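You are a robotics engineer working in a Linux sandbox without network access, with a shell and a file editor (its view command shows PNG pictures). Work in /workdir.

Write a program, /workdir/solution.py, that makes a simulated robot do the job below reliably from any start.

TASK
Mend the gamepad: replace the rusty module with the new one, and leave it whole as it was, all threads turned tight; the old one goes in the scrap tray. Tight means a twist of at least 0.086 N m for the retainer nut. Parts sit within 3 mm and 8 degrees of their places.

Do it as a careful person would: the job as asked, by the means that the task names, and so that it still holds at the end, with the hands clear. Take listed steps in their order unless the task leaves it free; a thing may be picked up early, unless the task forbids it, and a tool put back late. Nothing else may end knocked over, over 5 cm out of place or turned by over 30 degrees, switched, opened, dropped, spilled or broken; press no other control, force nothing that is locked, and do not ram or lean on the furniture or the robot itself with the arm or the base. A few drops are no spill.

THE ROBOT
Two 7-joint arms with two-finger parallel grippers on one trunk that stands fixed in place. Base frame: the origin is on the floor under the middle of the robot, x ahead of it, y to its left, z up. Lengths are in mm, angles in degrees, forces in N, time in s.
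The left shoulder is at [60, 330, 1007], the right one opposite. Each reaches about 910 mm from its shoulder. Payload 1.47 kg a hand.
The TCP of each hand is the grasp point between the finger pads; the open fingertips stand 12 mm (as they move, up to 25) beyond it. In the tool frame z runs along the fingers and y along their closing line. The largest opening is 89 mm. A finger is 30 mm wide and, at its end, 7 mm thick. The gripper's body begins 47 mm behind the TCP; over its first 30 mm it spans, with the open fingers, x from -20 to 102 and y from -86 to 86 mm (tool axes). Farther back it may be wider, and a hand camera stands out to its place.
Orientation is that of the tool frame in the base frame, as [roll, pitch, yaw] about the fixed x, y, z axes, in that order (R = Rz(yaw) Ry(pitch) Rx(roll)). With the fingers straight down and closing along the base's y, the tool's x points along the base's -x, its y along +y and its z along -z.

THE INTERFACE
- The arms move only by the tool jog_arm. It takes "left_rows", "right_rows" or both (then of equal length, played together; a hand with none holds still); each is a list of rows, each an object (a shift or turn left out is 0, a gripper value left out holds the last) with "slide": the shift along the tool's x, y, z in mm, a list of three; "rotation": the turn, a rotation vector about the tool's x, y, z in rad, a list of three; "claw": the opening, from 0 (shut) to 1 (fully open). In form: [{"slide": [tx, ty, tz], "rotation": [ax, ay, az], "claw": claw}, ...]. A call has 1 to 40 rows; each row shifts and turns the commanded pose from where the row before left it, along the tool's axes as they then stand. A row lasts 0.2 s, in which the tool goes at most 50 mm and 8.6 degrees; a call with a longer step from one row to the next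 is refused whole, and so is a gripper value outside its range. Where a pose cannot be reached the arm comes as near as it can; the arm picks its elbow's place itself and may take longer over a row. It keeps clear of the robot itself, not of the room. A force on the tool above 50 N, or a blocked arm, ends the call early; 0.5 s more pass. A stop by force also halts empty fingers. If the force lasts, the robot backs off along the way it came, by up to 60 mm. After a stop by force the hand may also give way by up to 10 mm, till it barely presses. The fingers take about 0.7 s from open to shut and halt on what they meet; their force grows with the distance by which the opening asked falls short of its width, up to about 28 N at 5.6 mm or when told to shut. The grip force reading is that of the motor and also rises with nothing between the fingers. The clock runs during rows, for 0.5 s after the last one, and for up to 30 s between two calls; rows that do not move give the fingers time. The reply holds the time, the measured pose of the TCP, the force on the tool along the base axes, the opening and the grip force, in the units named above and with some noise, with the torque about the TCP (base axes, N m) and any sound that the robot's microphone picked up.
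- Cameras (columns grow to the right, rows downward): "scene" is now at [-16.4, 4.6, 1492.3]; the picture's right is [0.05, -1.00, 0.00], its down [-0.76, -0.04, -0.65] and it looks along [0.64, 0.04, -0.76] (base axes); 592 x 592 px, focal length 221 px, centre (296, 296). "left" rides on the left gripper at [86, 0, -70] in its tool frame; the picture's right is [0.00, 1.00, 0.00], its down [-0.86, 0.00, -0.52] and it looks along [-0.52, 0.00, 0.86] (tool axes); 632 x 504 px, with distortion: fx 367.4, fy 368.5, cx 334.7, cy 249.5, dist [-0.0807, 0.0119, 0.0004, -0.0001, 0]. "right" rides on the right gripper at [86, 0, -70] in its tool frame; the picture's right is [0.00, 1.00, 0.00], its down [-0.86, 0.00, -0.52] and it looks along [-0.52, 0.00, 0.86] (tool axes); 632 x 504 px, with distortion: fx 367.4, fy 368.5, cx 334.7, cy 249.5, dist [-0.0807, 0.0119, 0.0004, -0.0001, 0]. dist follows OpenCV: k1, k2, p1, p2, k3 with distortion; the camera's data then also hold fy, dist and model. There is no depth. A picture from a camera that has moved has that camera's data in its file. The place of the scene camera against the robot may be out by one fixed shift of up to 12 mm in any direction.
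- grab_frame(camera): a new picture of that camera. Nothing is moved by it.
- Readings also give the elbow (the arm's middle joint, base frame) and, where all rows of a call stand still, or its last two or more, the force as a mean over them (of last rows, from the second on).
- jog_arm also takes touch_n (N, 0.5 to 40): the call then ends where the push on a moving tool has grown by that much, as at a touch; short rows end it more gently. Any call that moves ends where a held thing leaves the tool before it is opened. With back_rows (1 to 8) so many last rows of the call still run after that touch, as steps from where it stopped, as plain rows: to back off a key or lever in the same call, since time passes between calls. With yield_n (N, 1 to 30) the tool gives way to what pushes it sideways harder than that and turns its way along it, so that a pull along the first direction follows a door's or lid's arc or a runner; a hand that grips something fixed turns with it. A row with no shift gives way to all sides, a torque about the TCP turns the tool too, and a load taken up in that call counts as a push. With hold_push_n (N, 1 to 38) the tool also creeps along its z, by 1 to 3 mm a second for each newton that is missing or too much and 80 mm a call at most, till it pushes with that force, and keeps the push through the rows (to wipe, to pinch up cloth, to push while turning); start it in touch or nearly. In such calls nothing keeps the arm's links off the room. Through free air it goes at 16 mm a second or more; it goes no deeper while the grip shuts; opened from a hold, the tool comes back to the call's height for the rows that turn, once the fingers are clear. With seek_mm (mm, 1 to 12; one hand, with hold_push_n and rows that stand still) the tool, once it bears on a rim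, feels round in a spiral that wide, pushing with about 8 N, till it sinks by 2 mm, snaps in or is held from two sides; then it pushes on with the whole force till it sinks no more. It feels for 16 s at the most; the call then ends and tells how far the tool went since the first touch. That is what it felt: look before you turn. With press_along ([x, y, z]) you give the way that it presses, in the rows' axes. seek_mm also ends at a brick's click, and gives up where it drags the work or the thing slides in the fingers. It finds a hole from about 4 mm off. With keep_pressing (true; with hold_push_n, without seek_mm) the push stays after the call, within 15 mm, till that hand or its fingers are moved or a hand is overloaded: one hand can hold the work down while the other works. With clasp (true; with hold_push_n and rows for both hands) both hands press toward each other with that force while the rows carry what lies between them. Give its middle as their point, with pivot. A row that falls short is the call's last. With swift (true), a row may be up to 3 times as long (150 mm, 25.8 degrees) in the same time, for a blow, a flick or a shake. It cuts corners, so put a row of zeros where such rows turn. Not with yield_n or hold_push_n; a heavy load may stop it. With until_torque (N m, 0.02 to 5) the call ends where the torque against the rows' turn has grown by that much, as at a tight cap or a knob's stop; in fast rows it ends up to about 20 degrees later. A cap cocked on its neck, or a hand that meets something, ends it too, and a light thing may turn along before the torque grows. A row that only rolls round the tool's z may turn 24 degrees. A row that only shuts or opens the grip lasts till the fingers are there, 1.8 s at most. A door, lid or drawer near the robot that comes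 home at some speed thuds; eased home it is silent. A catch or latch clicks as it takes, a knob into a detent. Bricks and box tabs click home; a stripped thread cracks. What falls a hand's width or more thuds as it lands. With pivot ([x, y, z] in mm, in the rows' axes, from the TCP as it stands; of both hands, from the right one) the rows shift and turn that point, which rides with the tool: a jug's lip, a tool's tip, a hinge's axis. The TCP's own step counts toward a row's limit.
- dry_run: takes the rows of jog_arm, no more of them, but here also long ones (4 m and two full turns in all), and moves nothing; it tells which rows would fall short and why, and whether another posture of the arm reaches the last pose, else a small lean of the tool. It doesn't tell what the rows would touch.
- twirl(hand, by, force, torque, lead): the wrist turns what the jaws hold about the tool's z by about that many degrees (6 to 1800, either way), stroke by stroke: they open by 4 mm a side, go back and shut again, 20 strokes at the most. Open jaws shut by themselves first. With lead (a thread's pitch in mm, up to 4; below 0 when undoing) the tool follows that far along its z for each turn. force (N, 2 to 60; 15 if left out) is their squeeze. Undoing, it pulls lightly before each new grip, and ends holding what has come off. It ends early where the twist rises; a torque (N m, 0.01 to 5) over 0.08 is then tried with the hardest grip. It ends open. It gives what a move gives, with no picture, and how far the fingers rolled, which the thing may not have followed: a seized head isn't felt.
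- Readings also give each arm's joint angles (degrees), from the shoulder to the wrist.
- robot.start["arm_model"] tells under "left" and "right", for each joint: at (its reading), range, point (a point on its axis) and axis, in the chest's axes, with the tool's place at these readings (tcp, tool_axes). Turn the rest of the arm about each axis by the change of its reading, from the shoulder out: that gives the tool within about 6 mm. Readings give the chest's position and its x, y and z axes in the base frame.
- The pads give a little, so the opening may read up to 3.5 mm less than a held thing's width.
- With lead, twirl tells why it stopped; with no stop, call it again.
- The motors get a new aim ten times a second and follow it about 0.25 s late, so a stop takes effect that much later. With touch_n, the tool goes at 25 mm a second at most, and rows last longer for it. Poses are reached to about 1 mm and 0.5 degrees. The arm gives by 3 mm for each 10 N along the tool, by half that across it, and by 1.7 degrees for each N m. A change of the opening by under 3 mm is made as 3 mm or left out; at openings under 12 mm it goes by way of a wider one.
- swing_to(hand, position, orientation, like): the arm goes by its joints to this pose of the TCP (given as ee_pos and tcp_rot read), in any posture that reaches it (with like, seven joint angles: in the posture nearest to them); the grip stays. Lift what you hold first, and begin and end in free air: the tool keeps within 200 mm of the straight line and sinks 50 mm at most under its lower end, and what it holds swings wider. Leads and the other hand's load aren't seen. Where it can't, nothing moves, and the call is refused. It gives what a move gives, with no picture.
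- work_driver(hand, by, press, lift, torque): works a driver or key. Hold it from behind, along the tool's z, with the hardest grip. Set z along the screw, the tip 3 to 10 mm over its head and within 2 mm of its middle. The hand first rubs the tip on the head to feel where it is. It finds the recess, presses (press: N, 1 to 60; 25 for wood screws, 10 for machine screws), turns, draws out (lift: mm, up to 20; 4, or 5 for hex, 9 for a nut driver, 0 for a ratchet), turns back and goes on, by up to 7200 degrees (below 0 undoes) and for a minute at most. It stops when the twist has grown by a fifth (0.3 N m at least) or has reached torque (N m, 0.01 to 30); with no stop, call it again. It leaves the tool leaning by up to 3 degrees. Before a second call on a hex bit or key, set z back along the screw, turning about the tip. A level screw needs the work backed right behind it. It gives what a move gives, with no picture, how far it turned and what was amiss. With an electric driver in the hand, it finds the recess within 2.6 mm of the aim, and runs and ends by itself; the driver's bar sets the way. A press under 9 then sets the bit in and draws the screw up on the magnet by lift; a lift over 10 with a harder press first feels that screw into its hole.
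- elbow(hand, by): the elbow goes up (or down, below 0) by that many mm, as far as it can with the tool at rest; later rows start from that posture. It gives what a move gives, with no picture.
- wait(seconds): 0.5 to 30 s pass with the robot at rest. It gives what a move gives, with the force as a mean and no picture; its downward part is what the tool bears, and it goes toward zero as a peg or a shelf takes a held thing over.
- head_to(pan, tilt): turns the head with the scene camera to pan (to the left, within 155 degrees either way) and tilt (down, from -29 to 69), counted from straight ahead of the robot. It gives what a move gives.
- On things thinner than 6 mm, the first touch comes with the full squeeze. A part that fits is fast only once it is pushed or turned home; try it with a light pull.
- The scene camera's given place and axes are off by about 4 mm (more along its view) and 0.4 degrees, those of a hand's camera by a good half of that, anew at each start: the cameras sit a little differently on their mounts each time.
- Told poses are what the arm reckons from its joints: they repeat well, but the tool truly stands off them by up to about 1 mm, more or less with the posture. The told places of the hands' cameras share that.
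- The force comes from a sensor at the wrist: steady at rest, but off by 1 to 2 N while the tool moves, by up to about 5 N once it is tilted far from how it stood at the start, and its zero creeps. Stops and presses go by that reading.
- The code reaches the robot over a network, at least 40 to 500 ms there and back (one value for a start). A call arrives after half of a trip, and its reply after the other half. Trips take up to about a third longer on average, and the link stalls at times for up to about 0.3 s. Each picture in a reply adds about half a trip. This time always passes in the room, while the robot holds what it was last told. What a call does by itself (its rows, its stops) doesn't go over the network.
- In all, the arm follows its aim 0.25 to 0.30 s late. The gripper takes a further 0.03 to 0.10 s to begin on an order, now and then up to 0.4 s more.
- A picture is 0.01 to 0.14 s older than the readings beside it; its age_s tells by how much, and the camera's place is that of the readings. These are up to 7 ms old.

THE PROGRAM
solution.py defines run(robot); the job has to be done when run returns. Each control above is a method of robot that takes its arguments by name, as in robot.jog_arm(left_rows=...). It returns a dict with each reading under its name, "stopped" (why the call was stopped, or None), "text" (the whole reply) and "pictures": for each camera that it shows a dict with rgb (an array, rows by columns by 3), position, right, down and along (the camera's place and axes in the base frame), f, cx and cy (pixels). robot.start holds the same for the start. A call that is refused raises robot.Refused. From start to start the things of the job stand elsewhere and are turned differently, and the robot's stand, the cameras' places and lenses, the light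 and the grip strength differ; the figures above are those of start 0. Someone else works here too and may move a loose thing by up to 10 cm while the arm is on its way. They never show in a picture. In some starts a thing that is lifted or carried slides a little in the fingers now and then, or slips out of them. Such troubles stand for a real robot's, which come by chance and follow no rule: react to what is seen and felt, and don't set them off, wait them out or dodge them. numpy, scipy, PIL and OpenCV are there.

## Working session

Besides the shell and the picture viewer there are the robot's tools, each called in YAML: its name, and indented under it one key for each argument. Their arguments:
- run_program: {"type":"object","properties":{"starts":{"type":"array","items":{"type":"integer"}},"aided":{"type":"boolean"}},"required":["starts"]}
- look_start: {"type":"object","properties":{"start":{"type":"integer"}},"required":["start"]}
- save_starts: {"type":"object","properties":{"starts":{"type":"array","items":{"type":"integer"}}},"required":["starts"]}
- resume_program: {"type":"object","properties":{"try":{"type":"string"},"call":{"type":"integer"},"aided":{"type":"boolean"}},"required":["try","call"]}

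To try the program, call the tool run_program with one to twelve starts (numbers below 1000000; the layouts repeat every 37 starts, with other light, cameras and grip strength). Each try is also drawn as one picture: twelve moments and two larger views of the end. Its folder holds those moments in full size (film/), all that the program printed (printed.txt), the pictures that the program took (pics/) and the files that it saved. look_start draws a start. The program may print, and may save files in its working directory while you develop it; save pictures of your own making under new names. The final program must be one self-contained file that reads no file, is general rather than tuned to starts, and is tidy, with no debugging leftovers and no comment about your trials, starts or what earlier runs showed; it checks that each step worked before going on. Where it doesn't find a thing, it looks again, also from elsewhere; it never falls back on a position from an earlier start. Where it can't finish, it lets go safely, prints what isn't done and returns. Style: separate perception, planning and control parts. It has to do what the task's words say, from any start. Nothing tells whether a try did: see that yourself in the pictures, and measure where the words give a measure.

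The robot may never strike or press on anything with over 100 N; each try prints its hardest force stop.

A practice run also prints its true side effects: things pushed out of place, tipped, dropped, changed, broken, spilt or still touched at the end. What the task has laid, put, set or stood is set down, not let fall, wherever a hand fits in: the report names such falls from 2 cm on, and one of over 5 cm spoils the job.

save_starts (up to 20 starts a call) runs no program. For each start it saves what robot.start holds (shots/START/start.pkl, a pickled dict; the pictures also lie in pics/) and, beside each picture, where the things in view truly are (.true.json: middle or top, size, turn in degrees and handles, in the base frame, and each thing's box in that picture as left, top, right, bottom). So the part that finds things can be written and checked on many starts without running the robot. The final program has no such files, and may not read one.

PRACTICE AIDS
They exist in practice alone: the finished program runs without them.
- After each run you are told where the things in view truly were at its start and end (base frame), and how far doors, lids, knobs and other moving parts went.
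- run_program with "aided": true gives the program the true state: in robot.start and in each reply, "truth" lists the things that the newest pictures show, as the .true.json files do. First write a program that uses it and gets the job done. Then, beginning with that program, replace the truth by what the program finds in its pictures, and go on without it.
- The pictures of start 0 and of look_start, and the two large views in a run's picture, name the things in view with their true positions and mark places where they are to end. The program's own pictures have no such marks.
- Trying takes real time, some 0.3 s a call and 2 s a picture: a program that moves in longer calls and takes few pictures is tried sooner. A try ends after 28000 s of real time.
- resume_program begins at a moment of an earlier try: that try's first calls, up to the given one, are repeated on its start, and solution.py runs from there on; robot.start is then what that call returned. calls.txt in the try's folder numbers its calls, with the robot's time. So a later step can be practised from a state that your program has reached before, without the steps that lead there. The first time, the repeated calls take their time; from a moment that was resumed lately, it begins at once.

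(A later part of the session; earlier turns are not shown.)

```bash
cd /workdir && ls && wc -l src/* && cat src/a_head.py src/b_shapes.py
```

```text
__pycache__
build.py
cam.py
dev.py
kin.py
lay.py
lg.sh
mk.py
mont.py
pics
runs
shots
solution.py
src
start0
t
v
w
   84 src/a_head.py
  221 src/b_shapes.py
  359 src/c_see.py
  263 src/d_plan.py
  273 src/e_move.py
  324 src/f_job.py
 1524 total
"""Mend the gamepad: swap its rusty stick module for the new one.

The right hand does the work and carries the camera that is used; the left hand holds the pad
down while parts are pulled off. The file has four parts: the shapes of the things, perception,
planning and control; the steps of the job follow at the end. Units are mm, degrees and N.
"""
from collections import namedtuple
from functools import cached_property, lru_cache, partial

import cv2
import numpy as np
from scipy import ndimage
from scipy.optimize import least_squares
from scipy.spatial.transform import Rotation

UP = np.array([0.0, 0.0, 1.0])


class Trouble(Exception):
    """A step did not work out."""


class Slip(Trouble):
    """The hand has lost what it held."""


def spin(axis, degrees):
    return Rotation.from_euler(axis, degrees, degrees=True).as_matrix()


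def frame(place=(0, 0, 0), axes=None):
    pose = np.eye(4)
    pose[:3, 3] = place
    if axes is not None:
        pose[:3, :3] = axes
    return pose


def flat(x, y, z, yaw=0.0):
    return frame((x, y, z), spin('z', yaw))


def moved(pose, shift):
    return frame(shift) @ pose


def carry(pose, points):
    return np.asarray(points, float) @ pose[:3, :3].T + pose[:3, 3]


def inverse(pose):
    return np.linalg.inv(pose)


def bearing(vector):
    return np.degrees(np.arctan2(vector[1], vector[0]))


def heading(degrees):
    return np.array([np.cos(np.radians(degrees)), np.sin(np.radians(degrees)), 0.0])


def yaw_of(pose):
    return bearing(pose[:3, 0])


def wrap(degrees, period=360.0):
    return (degrees + period / 2) % period - period / 2


def length(vector):
    return float(np.linalg.norm(vector))


def unit(vector):
    return np.asarray(vector, float) / length(vector)


def apart(a, b):
    """Distance and angle between two poses."""
    turn = Rotation.from_matrix(a[:3, :3].T @ b[:3, :3]).magnitude()
    return length(a[:3, 3] - b[:3, 3]), np.degrees(turn)


# ======================================================================================
# Shapes: each thing is a set of convex solids, with its origin in the middle of its foot
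# ======================================================================================

# Colour, and how far it swings with the light and towards white with glare.
PAINTS = {
    'wood': ((140, 100, 64), 0.25, 25), 'teal': ((35, 135, 120), 0.25, 25),
    'black': ((38, 36, 36), 0.3, 10), 'cream': ((215, 205, 180), 0.12, 8),
    'grey': ((76, 77, 82), 0.25, 12), 'board': ((32, 95, 40), 0.25, 10),
    'steel': ((170, 168, 164), 0.25, 10), 'brass': ((195, 160, 50), 0.25, 10),
    'green': ((55, 175, 70), 0.25, 10), 'rust': ((135, 70, 38), 0.3, 10),
    'red': ((160, 18, 18), 0.25, 10), 'mirror': ((115, 90, 65), 0.5, 45),
    'unsure': ((0, 0, 0), 0, 0)}
PAINT = {name: number for number, name in enumerate(PAINTS)}


def box(half_x, half_y, x=0.0, y=0.0):
    return np.array([(1, 1), (-1, 1), (-1, -1), (1, -1)]) * (half_x, half_y) + (x, y)


def disc(radius, x=0.0, y=0.0):
    angles = np.linspace(0, 2 * np.pi, 28 if radius > 5 else 16, endpoint=False)
    return radius * np.c_[np.cos(angles), np.sin(angles)] + (x, y)


def prism(outline, low, high, side, ends=None, taper=1.0, pose=np.eye(4)):
    """A convex solid over an outline that runs anticlockwise."""
    middle = outline.mean(0)
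    top = middle + (outline - middle) * taper
    ones = np.ones(len(outline))
    return (carry(pose, np.c_[outline, low * ones]), carry(pose, np.c_[top, high * ones]),
            PAINT[side], PAINT[ends or side])


def patch(outline, height, paint, pose=np.eye(4)):
    return prism(outline, height - 0.1, height + 0.05, paint, pose=pose)


class Shape:
    """Convex solids, kept as bounding planes for ray casting and as points along their edges."""

    def __init__(self, solids, spacing=1.2):
        self.solids = solids
        self.corners = np.vstack([np.vstack(solid[:2]) for solid in solids])
        self.middle = (self.corners.min(0) + self.corners.max(0)) / 2
        self.radius = np.linalg.norm(self.corners - self.middle, axis=1).max()
        planes, paints, edges, self.firsts = [], [], [], []
        for low, high, side, ends in solids:
            count, first = len(low), len(planes)
            axis = unit(np.cross(low[1] - low[0], low[2] - low[1]))
            self.firsts.append(first)
            for i in range(count):
                j = (i + 1) % count
                normal = unit(np.cross(low[j] - low[i], high[i] - low[i]))
                planes.append((*normal, normal @ low[i]))
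                edges += [(low[i], low[j], first + i, first + count),
                          (high[i], high[j], first + i, first + count + 1),
                          (low[j], high[j], first + i, first + j)]
            planes += [(*-axis, -axis @ low[0]), (*axis, axis @ high[0])]
            paints += [side] * count + [ends] * 2
        self.planes, self.paints = np.array(planes), np.array(paints)
        self.owner = np.searchsorted(self.firsts, np.arange(len(planes)), 'right') - 1
        points, tangents, faces = [], [], []
        for start, end, *pair in edges:
            count = max(1, round(length(end - start) / spacing))
            points += [start + (end - start) * (k + 0.5) / count for k in range(count)]
            tangents += [unit(end - start)] * count
            faces += [pair] * count
        self.points, self.tangents, self.faces = map(np.array, (points, tangents, faces))

    def centre(self, paint):
        """The middle of the solids that bear this paint."""
        corners = np.vstack([np.vstack(solid[:2]) for solid in self.solids if PAINT[paint] in solid[2:]])
        return (corners.min(0) + corners.max(0)) / 2

    def cast(self, eye, rays):
        """Distance to, and paint of, what each unit ray meets first."""
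        depth, paint = np.full(len(rays), np.inf), np.zeros(len(rays), int)
        offset = self.middle - eye
        near = np.flatnonzero(offset @ offset - (rays @ offset) ** 2 < self.radius ** 2)
        if len(near):
            slope = self.planes[:, :3] @ rays[near].T
            slope[np.abs(slope) < 1e-9] = 1e-9
            reach = (self.planes[:, 3] - self.planes[:, :3] @ eye)[:, None] / slope
            entries = np.where(slope < 0, reach, -np.inf)
            enter = np.maximum.reduceat(entries, self.firsts)
            leave = np.minimum.reduceat(np.where(slope > 0, reach, np.inf), self.firsts)
            enter[(enter > leave) | (enter < 0)] = np.inf
            depth[near] = enter.min(0)
            met = self.owner[:, None] == enter.argmin(0)
            paint[near] = self.paints[np.where(met, entries, -np.inf).argmax(0)]
        return depth, paint

    def contour(self, eye):
        """Edge points where the outline or a change of paint may show from the eye."""
        facing = (self.planes[:, :3] @ eye > self.planes[:, 3])[self.faces]
        paints = self.paints[self.faces]
        shown = (facing[:, 0] != facing[:, 1]) | (facing[:, 0] & (paints[:, 0] != paints[:, 1]))
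        return self.points[shown], self.tangents[shown]


# The gamepad's own axes: x to its right, y to its back, z up from the bench.
HALF_OUTLINE = np.array([
    (31, -11), (35, -11.5), (38, -13), (41, -16.5), (52.5, -37.3), (55.5, -41.6), (59, -44.1), (63, -45.5),
    (67.5, -45.5), (72, -44.3), (75.7, -42.1), (79.4, -38.9), (82.3, -34.4), (83.4, -29), (82.5, -20),
    (75.9, 25.5), (74.9, 31), (73.2, 35.9), (70, 40.6), (65.8, 44.1), (61, 46.2), (55, 47)])


def casing(inset, low, high, side, ends):
    """The gamepad's outline, split into convex solids."""
    def mirrored(points):
        return points[::-1] * (-1, 1)

    ahead = np.gradient(HALF_OUTLINE, axis=0)
    half = HALF_OUTLINE - inset * ahead[:, ::-1] * (1, -1) / np.linalg.norm(ahead, axis=1, keepdims=True)
    pieces = [half[3:]] + [half[[k, k + 1, -1]] for k in range(3)]
    pieces += [mirrored(piece) for piece in pieces] + [np.vstack([half[[0, -1]], mirrored(half[[0, -1]])])]
    return [prism(piece, low, high, side, ends) for piece in pieces]


def module(metal, lid, mark, lying=False):
    """A stick module; its metal sides mirror the bench, but for the one that faces up when it lies."""
    sides = [frame(axes=spin('xz', (90, turn))) for turn in (0, 90, 180, 270)]
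    return Shape([prism(box(10, 10), 0, 14, metal, lid), patch(disc(7.4), 14, mark),
                  *[patch(box(10, 7, 0, 7), 10, lid, side) for side in sides[3:] if lying],
                  *[patch(box(6, 3.5, 0, 7.5), 10.05, mark, side) for side in sides],
                  prism(disc(2.5), 14, 38.5, 'black'), prism(disc(2.5), 38.5, 40, 'black', taper=0.5)], 0.8)


BODY = Shape([
    *casing(0.6, 2.9, 12.2, 'black', 'black'), prism(box(62, 22, 0, 17), 12.2, 14.4, 'unsure', 'board'),
    prism(box(30, 1, 0, 42), 12, 17, 'black'), prism(box(14, 1, 0, -6.5), 12, 17, 'black'),
    prism(box(12, 2.5, 45, 46), 4, 12, 'unsure'), prism(box(12, 2.5, -45, 46), 4, 12, 'unsure'),
    prism(disc(3.2, -55, 28), 14, 52, 'unsure'), prism(disc(3.6, 0, 9), 14, 40, 'unsure'),
    *[prism(box(9, 1.2, 0, 11.6), 14, 17.3, 'grey', pose=flat(x, 9, 0, turn))
      for x in (-30, 30) for turn in (0, 90, 180, 270)]])
SHELL = Shape([
    *casing(0, 0, 32, 'teal', 'teal'),
    *[prism(disc(3.9, 55 + x, 28 + y), 32, 33.5, 'cream') for x, y in ((9, 0), (-9, 0), (0, 9), (0, -9))],
    *[prism(box(3.75, 1.8, x, 33), 32, 32.75, 'black') for x in (-12, 12)],
    *[patch(disc(6, x, 9), 32, 'black') for x in (-30, 30)], patch(disc(3.5, -55, 28), 32, 'unsure')])
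CAP = Shape([prism(disc(11), 0, 1.6, 'black'), prism(disc(5.5), 1.6, 11.4, 'black'),
             prism(disc(9.45), 11.4, 16.4, 'black')], 0.8)
CROSS = Shape([prism(box(11.3, 3.9), 0, 10, 'grey'), prism(box(3.9, 11.3), 0, 10, 'grey')], 0.8)
NUT = Shape([prism(disc(8.5), 0, 10, 'brass'), patch(disc(2.6), 10, 'unsure')], 0.8)
BAR = Shape([prism(box(41, 9), 0, 4, 'unsure', 'steel'), *[patch(disc(3, x, 0), 4, 'unsure') for x in (-30, 0, 30)]])
SOUND_MODULE, RUSTY_MODULE = module('mirror', 'steel', 'green'), module('unsure', 'rust', 'rust')
LYING_MODULE = module('mirror', 'steel', 'green', lying=True)
TRAY = Shape([prism(box(54, 39), 0, 4, 'red'),
              *[prism(box(55, 2.5, 0, y), 0, 22, 'red') for y in (-37.5, 37.5)],
              *[prism(box(2.5, 40, x, 0), 0, 22, 'red') for x in (-52.5, 52.5)]], 2.5)

# For each thing: its shape, the paint that gives it away, and the turn after which it looks the same.
KINDS = {'pad': (BODY, 'teal', 360), 'tray': (TRAY, 'red', 180), 'shell': (SHELL, 'teal', 360),
         'cap': (CAP, 'black', 0), 'cross': (CROSS, 'grey', 90), 'nut': (NUT, 'brass', 0),
         'bar': (BAR, 'steel', 180), 'module': (SOUND_MODULE, 'green', 90)}
SEATS = {'left module': flat(-30, 9, 14), 'right module': flat(30, 9, 14), 'bar': flat(0, 9, 28),
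         'nut': flat(0, 9, 32), 'shell': flat(0, 0, 14), 'cross': flat(-55, 28, 46.2),
         'left cap': flat(-30, 9, 46.4), 'right cap': flat(30, 9, 46.4)}
ON_ITS_SIDE = frame((-7, 0, 10), spin('y', 90))


def kind(name):
    return name.split()[-1]


@lru_cache
def assembly(parts):
    """The gamepad with these (name, shape) parts in their seats, less what the shell hides."""
    solids = list(BODY.solids)
    for name, shape in parts:
        solids += [(carry(SEATS[name], low), carry(SEATS[name], high), *paints) for low, high, *paints in shape.solids]
    if 'shell' in dict(parts):
        solids = [solid for solid in solids if not 14 < solid[1][:, 2].max() < 45]
    return Shape(solids, 1.6)


def hand_boxes(opening):
    """The hand as boxes (pose in the tool frame, half sizes); the fingers come first."""
    def between(low, high):
        return frame(np.add(low, high) / 2), np.abs(np.subtract(high, low)) / 2

    half, tip = opening / 2, fingertip(opening)
    boxes = []
    for sign in (1, -1):
        boxes += [between((-15.5, sign * half, tip - 42), (15.5, sign * (half + 6.5), tip)),
                  between((-10, sign * half, tip - 42), (10, sign * (half + 13), tip - 8)),
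                  between((-13, sign * max(half - 8, 0), -50), (13, sign * (half + 14), tip - 40)),
                  (frame((0, sign * (half + 28.5), tip - 56), spin('x', -sign * 33.7)), np.array([13, 26.5, 7]))]
    return boxes + [between(*corners) for corners in (
        ((-25, -50, -80), (30, 50, -43)), ((-38, -50, -190), (38, 50, -80)), ((-58, -20, -120), (-33, 20, -82)),
        ((74, -13, -97), (110, 13, -65)), ((36, -5, -124), (80, 5, -88)), ((-45, -45, -290), (45, 45, -190)))]


def fingertip(opening):
    """How far the fingertips stand beyond the TCP."""
    return np.interp(opening, (0, 20, 40, 55, 70, 89), (24.9, 25.7, 24.6, 22.6, 19.2, 12.7))


@lru_cache
def hand_shape(opening, count=None):
    return Shape([prism(box(x, y), -z, z, 'unsure', pose=pose) for pose, (x, y, z) in hand_boxes(opening)[:count]], 50)


@lru_cache
def hand_points(opening):
    """Points all over the hand, closer together on the fingers."""
    clouds = []
    for pose, half in hand_boxes(opening):
        spacing = 10 if pose[2, 3] > -45 else 22
        grid = np.stack(np.meshgrid(*[np.linspace(-h, h, int(2 * h / spacing) + 2) for h in half]), -1).reshape(-1, 3)
        clouds.append(carry(pose, grid[(np.abs(grid) > half - 0.01).any(1)]))
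    return np.vstack(clouds)


def arm_points(pose, opening, *joints):
    """Points over a hand at a pose, and over its links from the wrist through the given joints."""
    ball = np.vstack([np.c_[disc(1) * np.sqrt(1 - z * z), np.full(16, z)] for z in (-0.95, -0.6, 0, 0.6, 0.95)])
    joints = [carry(pose, -247 * UP), *joints]
    links = [(np.linspace(a, b, 12)[:, None] + 55 * ball).reshape(-1, 3) for a, b in zip(joints, joints[1:])]
    return np.vstack([carry(pose, hand_points(round(opening))), *links])
```

```bash
cd /workdir && cat src/e_move.py
```

```text
# ======================================================================================
# Control
# ======================================================================================

def row(step):
    return {'slide': step[:3, 3].tolist(), 'rotation': Rotation.from_matrix(step[:3, :3]).as_rotvec().tolist()}


class Arm:
    """One arm and its hand. Every move starts from the measured pose, so errors do not add up."""

    def __init__(self, robot, side, readings):
        self.robot, self.side, self.readings = robot, side, readings
        model = readings['arm_model'][side]
        self.shoulder = np.add(readings['chest position'], model['point'][0])
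        self.sense = np.sign(np.dot(model['axis'][6], model['tool_axes'][2]))
        self.strained, self.sounds = np.zeros(3), ''

    def read(self, name):
        return np.array(self.readings[f'{self.side}_{name}'], float)

    @property
    def pose(self):
        return frame(self.read('ee_pos'), spin('xyz', self.read('tcp_rot')))

    @property
    def height(self):
        return self.read('ee_pos')[2]

    @property
    def width(self):
        return float(self.read('width'))

    @property
    def force(self):
        return self.read('wrist_force')

    @property
    def twist(self):
        return self.read('moment')[2]

    @property
    def points(self):
        return arm_points(self.pose, self.width, self.read('elbow'), self.shoulder)

    @property
    def stopped(self):
        return self.readings['stopped']

    def play(self, rows, **options):
        for first in range(0, len(rows), 40):
            self.readings.update(self.robot.jog_arm(**{f'{self.side}_rows': rows[first:first + 40]}, **options))
            self.sounds += ''.join(line for line in self.readings['text'].splitlines() if line.startswith('heard'))
            if 'left the tool' in (self.stopped or ''):
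                raise Slip('the load slipped out of the fingers')
            if self.stopped:
                break

    def path(self, goals, stride=45.0, start=None):
        joint = self.sense * self.read('joint angles')[6]
        return path(self.pose if start is None else start, joint, self.shoulder, goals, stride)

    def follow(self, poses, opening=None, **options):
        rows = [row(inverse(a) @ b) for a, b in zip(poses, poses[1:])]
        if opening is not None:
            rows[0]['claw'] = min(1.0, opening / WIDEST)
        self.play(rows, **options)

    def go(self, *goals, opening=None, stride=45.0):
        """Move through free air."""
        self.follow(self.path(goals, stride), opening)
        miss, turn = apart(self.pose, goals[-1])
        if self.stopped or miss > 10 or turn > 4:
            raise Trouble(f'the {self.side} hand did not get to its goal: {self.stopped or "out of reach"}')

    def shift(self, vector, stride=45.0, **options):
        self.follow(self.path([moved(self.pose, vector)], stride), **options)

    def settle(self, goal, within=0.6):
        for _ in range(4):
            miss = goal[:3, 3] - self.pose[:3, 3]
            if length(miss[:2]) < within and abs(miss[2]) < 0.8:
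                break
            self.follow(self.path([goal]))

    def lower(self, goal, beyond=0.0, slow=3.0):
        """Go to the goal, the last part and so much beyond it gently; tells whether that touched."""
        near = moved(goal, slow * UP)
        poses = self.path([near])[:-1] if self.height > near[2, 3] else [self.pose]
        self.follow(poses + glide(poses[-1], moved(goal, -beyond * UP), 0, 1.6)[0], touch_n=4.0)
        return bool(self.stopped)

    def grip(self, opening):
        self.play([{'claw': min(1.0, opening / WIDEST)}])

    def strain(self, rise):
        """Aim so much higher or lower against what holds the tool, and aside so as to keep the force upright."""
        step = rise * UP + self.force * (0.35, 0.35, 0)
        self.strained = self.strained + step
        self.shift(step, 4.0)

    def relax(self):
        self.shift(-self.strained, 5.0)
        self.strained = np.zeros(3)

    def press(self, force, until=lambda: False):
        """Press straight down with about this force, or till something has happened."""
        self.strained = np.zeros(3)
        for _ in range(9):
            if self.force[2] > force - 2 or (self.strained.any() and (self.stopped or until())):
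                break
            self.strain(-min(6.0, 0.5 + 0.45 * (force - self.force[2])))

    def feel_in(self, radius):
        """Feel round on a rim till what the hand holds sinks into its hole."""
        self.play([{}, {}], hold_push_n=8, seek_mm=radius, press_along=(-UP @ self.pose[:3, :3]).tolist())

    def tug(self):
        """Lift a little and come back; tells whether the pad came up with what the hand holds."""
        start = self.pose
        self.shift(4 * UP)
        weight = -self.force[2]
        self.follow(self.path([start]))
        return weight > 2.0

    def pull(self, limit):
        """Pull upwards, harder and harder, till what the hand holds comes loose."""
        start, self.sounds = self.height, ''
        for step in (6, 4, 3, 3, 3, 3, 3, 3, 3, 3):
            self.strain(step)
            if self.stopped or 'pop' in self.sounds or self.height > start + 4 or -self.force[2] > limit:
                break
        return not self.stopped and self.height > start + 3 and ('pop' in self.sounds or -self.force[2] < 2)


def rolling(degrees, pitch=0.0, rate=23.0):
    """Rows that roll the tool about its axis while it follows a thread."""
    count = int(np.ceil(abs(degrees) / rate))
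    return [row(flat(0, 0, pitch * degrees / count / 360, degrees / count)) for _ in range(count)]


Load = namedtuple('Load', 'name pose grip')


class Hands:
    """Looking, taking, carrying and setting down with the right hand, and holding with the left."""

    STATIONS = ((450, -200), (520, 60), (720, -10), (720, -280))
    RESTS = {'left': frame((390, 420, 1110), hand_axes(185, 0, -90)), 'right': upright(520, -460, 980, 200)}

    def __init__(self, robot):
        self.robot, self.readings = robot, dict(robot.start)
        self.worker, self.holder = Arm(robot, 'right', self.readings), Arm(robot, 'left', self.readings)
        self.scene = Scene()
        self.planner = Planner(self.scene, {arm.side: arm.shoulder for arm in (self.worker, self.holder)})
        self.load, self.holding, self.view = None, None, None

    def look(self):
        self.readings.update(self.robot.grab_frame(camera='right'))
        picture = self.readings.pop('pictures')['right']
        hands = [(hand_shape(round(self.worker.width), 8), self.worker.pose), (hand_shape(0), self.holder.pose)]
        self.follow_load()
        self.view = View(picture, hands, self.scene.gain).mount(self.scene.mount)
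        return self.view

    def look_down(self, x, y, height=1200.0):
        self.travel(self.worker, frame((x, y, height), hand_axes(0) @ spin('z', 90)) @ inverse(CAMERA),
                    None if self.load else WIDEST)
        return self.look()

    def locate(self, name):
        """Find a thing at or near its known place, else anywhere; tells whether the hand stayed put."""
        view = self.look()
        if self.scene.track(view, name) or self.scene.search([view], name):
            return True
        print(f'The {name} is not where it was; looking for it.')
        self.let_pad_go()
        x, y = self.scene.pose(name)[:2, 3]
        for station in ((x, y, 1020), (x, y), *self.STATIONS):
            if self.scene.search([self.look_down(*station)], name):
                return False
        raise Trouble(f'the {name} is nowhere in sight')

    def follow_load(self):
        if self.load and self.load.name in self.scene.loose:
            self.scene.loose[self.load.name] = self.worker.pose @ self.load.pose

    def travel(self, arm, goal, opening=None):
        """Move a hand, with its load, over everything that is in the way."""
        other = self.holder if arm is self.worker else self.worker
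        load = self.load if arm is self.worker else None
        cargo = carry(load.pose, self.scene.shape(load.name).points[::5]) if load else np.empty((0, 3))

        def swept(rise, fall):
            for pose in arm.path([fall], 15.0, rise):
                yield np.vstack([arm_points(pose, max(arm.width, opening or 0), arm.shoulder), carry(pose, cargo)])

        space = Space(self.scene, [load.name] if load else [], other.points, margin=18, floor=14 if load else 54)
        stations = space.route(arm.pose, goal, swept)
        arm.go(*stations, opening=opening, stride=25.0 if load and load.name == 'pad' else 45.0)
        self.follow_load()

    def reach_for(self, name, choose, aside=0.0):
        """Hover over a thing until it is seen right below; gives the grip that was chosen."""
        for _ in range(4):
            grip = choose()
            if grip is None:
                raise Trouble(f'no grip suits the {name}')
            goal = self.scene.pose(name) @ grip.pose
            self.travel(self.worker, moved(goal, HOVER * UP + aside * self.scene.pose(name)[:3, 1]), grip.opening)
            stayed = self.locate('pad' if name in self.scene.fitted else name)
            miss, turn = apart(goal, self.scene.pose(name) @ grip.pose)
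            if stayed and miss < 10 and turn < 10:
                return grip
        raise Trouble(f'the {name} does not stay put')

    def take(self, name, grip):
        worker, goal = self.worker, self.scene.pose(name) @ grip.pose
        if worker.lower(goal, slow=0.0) and worker.height > goal[2, 3] + 2.5:
            raise Trouble(f'the hand met something on its way to the {name}')
        worker.settle(goal, 0.8)
        worker.grip(grip.width - 2.5 if kind(name) == 'cap' and name in self.scene.loose else 0)
        if abs(worker.width - grip.width) > 3.5:
            raise Trouble(f'the fingers missed the {name}')
        offset = carry(inverse(worker.pose), goal[:3, 3]) * (1, 0, 1)
        self.load = Load(name, moved(inverse(grip.pose), offset), grip)

    def pick(self, name, grips):
        self.take(name, self.reach_for(name, lambda: self.planner.choose(name, grips(), self.worker.pose)))
        self.worker.shift(12 * UP, 6.0)

    def let_load_go(self):
        self.follow_load()
        load, self.load = self.load, None
        self.worker.grip(load.grip.opening)

    def set_down(self, pose):
        """Stand the load at a pose on the bench, and draw the hand away."""
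        name, goal = self.load.name, pose @ inverse(self.load.pose)
        self.travel(self.worker, moved(goal, 25 * UP))
        touched = self.worker.lower(goal, beyond=8)
        if not touched or self.worker.height > goal[2, 3] + 6:
            raise Trouble(f'the {name} did not come to rest on the bench')
        self.let_load_go()
        self.scene.loose[name] = moved(pose, (self.scene.pose(name) - pose)[:3, 3] * (1, 1, 0))
        self.worker.go(moved(self.worker.pose, HOVER * UP))

    def bring_holder(self, hold):
        """Bring the left hand just over the place where it is to bear on the pad."""
        self.let_pad_go()
        self.travel(self.worker, self.RESTS['right'])
        self.travel(self.holder, moved(self.scene.pose('pad') @ hold, 18 * UP), 0)

    def bear_down(self, hold):
        goal = self.scene.pose('pad') @ hold
        self.holder.go(moved(goal, 7 * UP))
        self.holder.settle(moved(goal, 7 * UP))
        if not self.holder.lower(goal, beyond=6, slow=7) or abs(self.holder.height - goal[2, 3]) > 4:
            raise Trouble('the left hand did not find the pad')
        self.holding = hold
        self.holder.press(38)

    def let_pad_go(self):
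        if self.holding is not None:
            self.holding = None
            self.holder.relax()
            self.holder.shift(18 * UP, 9.0)

    def send_holder_home(self):
        self.let_pad_go()
        if apart(self.holder.pose, self.RESTS['left'])[0] > 30:
            self.travel(self.worker, self.RESTS['right'])
            self.travel(self.holder, self.RESTS['left'], 0)
```

```bash
cd /workdir && cat src/f_job.py
```

```text
# ======================================================================================
# The job
# ======================================================================================

class Job(Hands):
    """The steps of the repair. Each checks its outcome and may be begun again after a mishap."""

    def survey(self):
        for arm in (self.holder, self.worker):
            arm.go(moved(arm.pose, max(0.0, 1110 - arm.height) * UP))
        self.holder.go(self.RESTS['left'], opening=0)
        scene, views = self.scene, [self.look_down(x, y) for x, y in self.STATIONS]
        scene.balance(views)
        scene.chart(views)
        for name in ('pad', 'tray', 'new module'):
            if not scene.search(views, name):
                raise Trouble(f'the {name} is nowhere in sight')
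        scene.chart(views)

    def move_pad(self, pose):
        height = 14.0 if 'shell' in self.scene.fitted else -3.0

        def grips():
            space = Space(self.scene, ['pad'], margin=5)
            return [grip for grip in standing_grips('pad', height) if self.planner.suits(pose @ grip.pose, grip.opening, space)]

        self.pick('pad', grips)
        self.home = getattr(self, 'home', moved(self.scene.pose('pad'), (self.scene.top - self.scene.pose('pad')[2, 3]) * UP))
        self.set_down(pose)

    def place_pad(self):
        self.move_pad(self.planner.work_pose(SEATS, ['new module']))

    def gauge(self):
        """Feel how high the bench is, and learn from the pad how the camera sits on the hand."""
        scene, worker = self.scene, self.worker
        x, y = carry(scene.pose('pad'), (0, -50, 0))[:2]
        goal = upright(x, y, scene.top + fingertip(0), yaw_of(scene.pose('pad')) + 270)
        self.travel(worker, moved(goal, 40 * UP), 0)
        if not worker.lower(goal, beyond=25, slow=10):
            raise Trouble('the bench was not felt')
        scene.level(worker.height - fingertip(0))
        x, y = carry(scene.pose('pad'), (0, 10, 0))[:2]
        stop, views = bearing(np.subtract((x, y), worker.shoulder[:2])), []
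        for look, height in ((290, 140), (235, 230), (180, 140), (125, 140), (70, 230)):
            self.travel(worker, upright(x, y, scene.top + height, stop + look), WIDEST)
            views.append(self.look())
        scene.stage(views, 'pad')
        mount, pose, share = calibrate(views, scene.shape('pad'), scene.pose('pad'), scene.mount)
        if share < 0.5:
            raise Trouble('the views of the pad do not agree')
        scene.mount, scene.loose['pad'] = mount, pose
        self.planner.claim_work(pose)
        self.planner.claim('shell', self.planner.parking('shell', grip_for('shell'), standing_grips('shell')))

    def park(self, next_grips=None, rest=np.eye(4)):
        name = self.load.name
        find = partial(self.planner.parking, name, self.load.grip, next_grips or standing_grips(name), rest)
        try:
            pose = find(self.holder.points)
        except Trouble:
            self.send_holder_home()
            pose = find()
        self.set_down(pose)
        self.planner.claim(name, pose)

    def stand_module(self):
        name = 'new module'
        for _ in range(5):
            if not self.scene.lies(name):
                return
            if self.planner.choose(name, tipping_grips(), self.worker.pose):
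                self.pick(name, tipping_grips)
                self.park()
                self.locate(name)
            else:
                self.pick(name, low_grips)
                self.park(tipping_grips(), ON_ITS_SIDE)
        raise Trouble('the new module does not stand up')

    def loosened(self, seat, name):
        self.scene.loose[name] = self.scene.pose(seat)
        del self.scene.fitted[seat]
        self.load = self.load._replace(name=name)

    def pull_off(self, seat, name):
        hold, grip = HOLDS[seat], grip_for(seat)
        if self.holding is not hold:
            self.bring_holder(hold)
            self.reach_for(seat, lambda: grip)
            self.bear_down(hold)
        self.take(seat, self.reach_for(seat, lambda: grip))
        over = self.worker.pose
        if not self.worker.pull(33):
            raise Trouble(f'the {name} did not come loose')
        self.loosened(seat, name)
        if seat == 'shell':
            self.let_pad_go()
            self.holder.shift(110 * heading(bearing(-self.holder.pose[:3, 2])))
        self.lift_off(over)

    def lift_off(self, over):
        self.worker.follow(self.worker.path([moved(over, (self.worker.height + 2 - over[2, 3]) * UP),
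                                             moved(over, HOVER * UP)]), touch_n=6.0)
        if self.worker.stopped or self.worker.force[2] < -2.2:
            raise Trouble(f'the {self.load.name} is caught')
        self.follow_load()

    def take_off(self, name):
        if name in self.scene.fitted:
            self.pull_off(name, name)
            self.park()

    def nut_grip(self, roll, height):
        return grip_for('nut')._replace(pose=upright(0, 0, height, self.nut_look(roll)))

    def unscrew(self):
        if 'nut' not in self.scene.fitted:
            return
        self.send_holder_home()
        worker = self.worker
        grip = self.reach_for('nut', lambda: self.nut_grip(-STROKE / 2, 28))
        self.take('nut', grip)
        start = worker.pose
        for stroke in range(16):
            press = 3.0 if stroke < 2 else 0.0
            worker.play([row(inverse(worker.pose) @ start), {'claw': 0}, row(frame(press * UP)),
                         *rolling(-STROKE, PITCH), row(frame(-(press + 4) * UP)), {}])
            if worker.force[2] > -1.2 and worker.height > start[2, 3] + 2.5:
                break
            worker.play([row(frame(4 * UP)), {}, {'claw': grip.opening / WIDEST}, *rolling(STROKE)])
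        else:
            raise Trouble('the nut does not come off')
        self.loosened('nut', 'nut')
        self.lift_off(worker.pose)
        self.park()

    def nut_look(self, roll):
        """The bearing, in the pad's axes, of a hand rolled so far from the middle of its range."""
        return bearing(self.worker.shoulder - self.scene.pose('nut')[:3, 3]) + roll - yaw_of(self.scene.pose('pad'))

    def lift_bar(self):
        if 'bar' not in self.scene.fitted:
            return
        self.take('bar', self.reach_for('bar', lambda: grip_for('bar')))
        self.loosened('bar', 'bar')
        self.lift_off(self.worker.pose)
        self.park()

    def find_rust(self):
        self.travel(self.worker, moved(self.scene.pose('pad') @ SEATS['bar'] @ grip_for('bar').pose, 90 * UP), WIDEST)
        view = self.look()
        self.scene.track(view, 'pad')
        green = {}
        for seat in ('left module', 'right module'):
            lid = carry(self.scene.pose(seat), np.c_[disc(5.5), np.full(28, 14)])
            red, leaf, _ = np.median(view.sample(view.project(lid)), 0)
            green[seat] = leaf > red
        if sum(green.values()) != 1:
            raise Trouble('it is not clear which module is rusty')
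        self.rusty = min(green, key=green.get)
        self.scene.fitted[self.rusty] = RUSTY_MODULE

    def scrap_module(self):
        if self.rusty in self.scene.fitted:
            self.pull_off(self.rusty, 'old module')
        else:
            self.pick('old module', lambda: standing_grips('old module'))
        self.send_holder_home()
        self.travel(self.worker, moved(self.planner.drop_point(self.load.grip) @ inverse(self.load.pose), 70 * UP))
        self.locate('tray')
        self.set_down(self.planner.drop_point(self.load.grip))

    def seat_grip(self, seat):
        """The hand's pose on the pad that has its load in the seat, turned most nearly as usual."""
        poses = [SEATS[seat] @ turn @ inverse(self.load.pose) for turn in turns(seat)]
        return Grip(min(poses, key=lambda pose: apart(pose, SEATS[seat] @ grip_for(seat).pose)[1]), None, None)

    def check_load(self):
        name = self.load.name
        if self.scene.track(self.view, name):
            self.load = self.load._replace(pose=inverse(self.worker.pose) @ self.scene.pose(name))

    def offer(self, name, seat):
        """Bring a part over its seat and lower it till it bears; gives the hand's pose for the part home."""
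        worker, entry = self.worker, ENTRIES[kind(seat)]
        self.pick(name, lambda: standing_grips(name))
        self.reach_for('pad', lambda: self.seat_grip(seat), 90 if seat == 'shell' else 0)
        self.check_load()
        goal = self.scene.pose('pad') @ self.seat_grip(seat).pose
        above = moved(goal, (entry + 2.5) * UP)
        worker.go(moved(goal, HOVER * UP), above, stride=20.0)
        worker.settle(above, 0.5)
        worker.sounds = ''
        worker.lower(goal, beyond=4, slow=entry + 5)
        LOG('  proud', worker.height - goal[2, 3], (worker.pose - goal)[:2, 3])
        if worker.height > goal[2, 3] + PROUD[kind(seat)]:
            worker.feel_in(3)
            LOG('  felt', worker.height - goal[2, 3], (worker.pose - goal)[:2, 3])
        return goal

    def seated(self, seat):
        name = self.load.name
        self.let_load_go()
        self.scene.fitted[seat] = self.scene.shape(name)
        del self.scene.loose[name]
        self.planner.claims.pop(name, None)
        self.worker.go(moved(self.worker.pose, HOVER * UP))

    def press_home(self, seat):
        """Press on a part in its seat with the shut hand; tells whether it lies as low as it should."""
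        worker = self.worker
        thumb = self.reach_for(seat, lambda: thumb_for(seat))
        goal = self.scene.pose(seat) @ thumb.pose
        worker.lower(goal, beyond=4, slow=8)
        LOG('  thumb', worker.height - goal[2, 3])
        worker.press(42)
        LOG('  pressed', worker.height - goal[2, 3])
        proud = worker.height - goal[2, 3]
        worker.relax()
        worker.go(moved(goal, HOVER * UP))
        return proud < 1.5

    def push_on(self, name, seat):
        worker = self.worker
        if seat not in self.scene.fitted:
            self.offer(name, seat)
            self.seated(seat)
        if not (self.press_home(seat) and worker.sounds.count('snap') > worker.sounds.count('pop')):
            self.take(seat, self.reach_for(seat, lambda: grip_for(seat)))
            if not worker.tug():
                self.loosened(seat, name)
                raise Trouble(f'the {name} did not click home')
            self.let_load_go()
            worker.go(moved(worker.pose, HOVER * UP))

    def fit_module(self):
        self.push_on('new module', self.rusty)
        if not self.press_home('left module' if self.rusty == 'right module' else 'right module'):
            raise Trouble('the sound module stands proud')

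    def lay_bar(self):
        goal = self.offer('bar', 'bar')
        if self.worker.height > goal[2, 3] + 2:
            raise Trouble('the bar does not lie on the modules')
        self.seated('bar')

    def screw_on(self):
        """Turn the nut down in short steps, bearing on it so that the pad does not turn along."""
        worker, most = self.worker, 0.0
        if 'nut' not in self.scene.fitted:
            self.offer('nut', 'nut')
            self.seated('nut')
        grip = self.reach_for('nut', lambda: self.nut_grip(STROKE / 2, 29))
        start = self.scene.pose('nut') @ grip.pose
        if worker.lower(start):
            raise Trouble('the hand met something on its way to the nut')
        for _ in range(14):
            slack_twist, turned = worker.twist, 0.0
            worker.play([row(inverse(worker.pose) @ start), {'claw': 0}, row(frame(3 * UP))])
            while turned < STROKE - 5 and most < TIGHT:
                step = min(STROKE - turned, 27.0 if most < 0.045 else (1.2 * TIGHT - most) / TWIST_RATE + 1)
                worker.play(rolling(step, PITCH, 10))
                turned, most = turned + step, max(most, worker.twist - slack_twist)
            worker.play([row(frame(-3 * UP)), {'claw': grip.opening / WIDEST}, *rolling(-turned * (most < TIGHT))])
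            if most >= TIGHT:
                return worker.go(moved(worker.pose, HOVER * UP))
        raise Trouble('the nut does not get tight')

    def put_back(self):
        miss, turn = apart(self.scene.pose('pad'), self.home)
        if miss > 20 or turn > 12:
            self.move_pad(self.home)
        self.locate('pad')
        self.travel(self.worker, self.RESTS['right'])

    def recover(self):
        """After a mishap: free both hands, and stand whatever was being carried on the bench."""
        worker, scene, name = self.worker, self.scene, self.load and self.load.name
        worker.relax()
        self.follow_load()
        if name not in scene.loose or self.slipped or worker.width < 5:
            self.load = None
            worker.grip(worker.width + 10)
        worker.shift(HOVER * UP, 10.0)
        self.send_holder_home()
        if self.load and name == 'pad':
            self.set_down(self.planner.work_pose(SEATS))
        elif self.load:
            self.park()
        elif name in scene.loose:
            x, y = scene.loose[name][:2, 3]
            scene.loose[name] = flat(x, y, scene.top, yaw_of(scene.loose[name]))
            self.look_down(x, y, 1000)
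            self.locate(name)

    def persist(self, step):
        """Do a step, beginning it again after a mishap."""
        for attempt in range(4):
            try:
                if attempt:
                    self.recover()
                return step()
            except Trouble as trouble:
                print(f'Mishap: {trouble}.')
                LOG('MISHAP', trouble); self.look()
                self.slipped = isinstance(trouble, Slip)
        raise Trouble('it went wrong four times')

    def steps(self):
        return [('find the things', self.survey), ('put the pad to hand', self.place_pad), ('gauge the bench', self.gauge),
                ('stand the new module up', self.stand_module),
                *[(f'take off the {name}', partial(self.take_off, name)) for name in ('left cap', 'right cap', 'cross', 'shell')],
                ('unscrew the nut', self.unscrew), ('lift off the bar', self.lift_bar),
                ('find the rusty module', self.find_rust), ('scrap the rusty module', self.scrap_module),
                ('fit the new module', self.fit_module), ('lay the bar on', self.lay_bar),
                ('screw the nut on', self.screw_on),
                *[(f'fit the {name}', partial(self.push_on, name, name)) for name in ('shell', 'cross', 'left cap', 'right cap')],
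                ('put the pad back', self.put_back)]


STROKE, PITCH, TIGHT, TWIST_RATE = 270.0, 0.8, 0.13, 0.007
ENTRIES = {'module': 3.3, 'bar': 26, 'nut': 8, 'shell': 10, 'cross': 6, 'cap': 7.6}
PROUD = {'module': 2.4, 'bar': 2, 'nut': 6.5, 'shell': 4, 'cross': 4, 'cap': 5}
```

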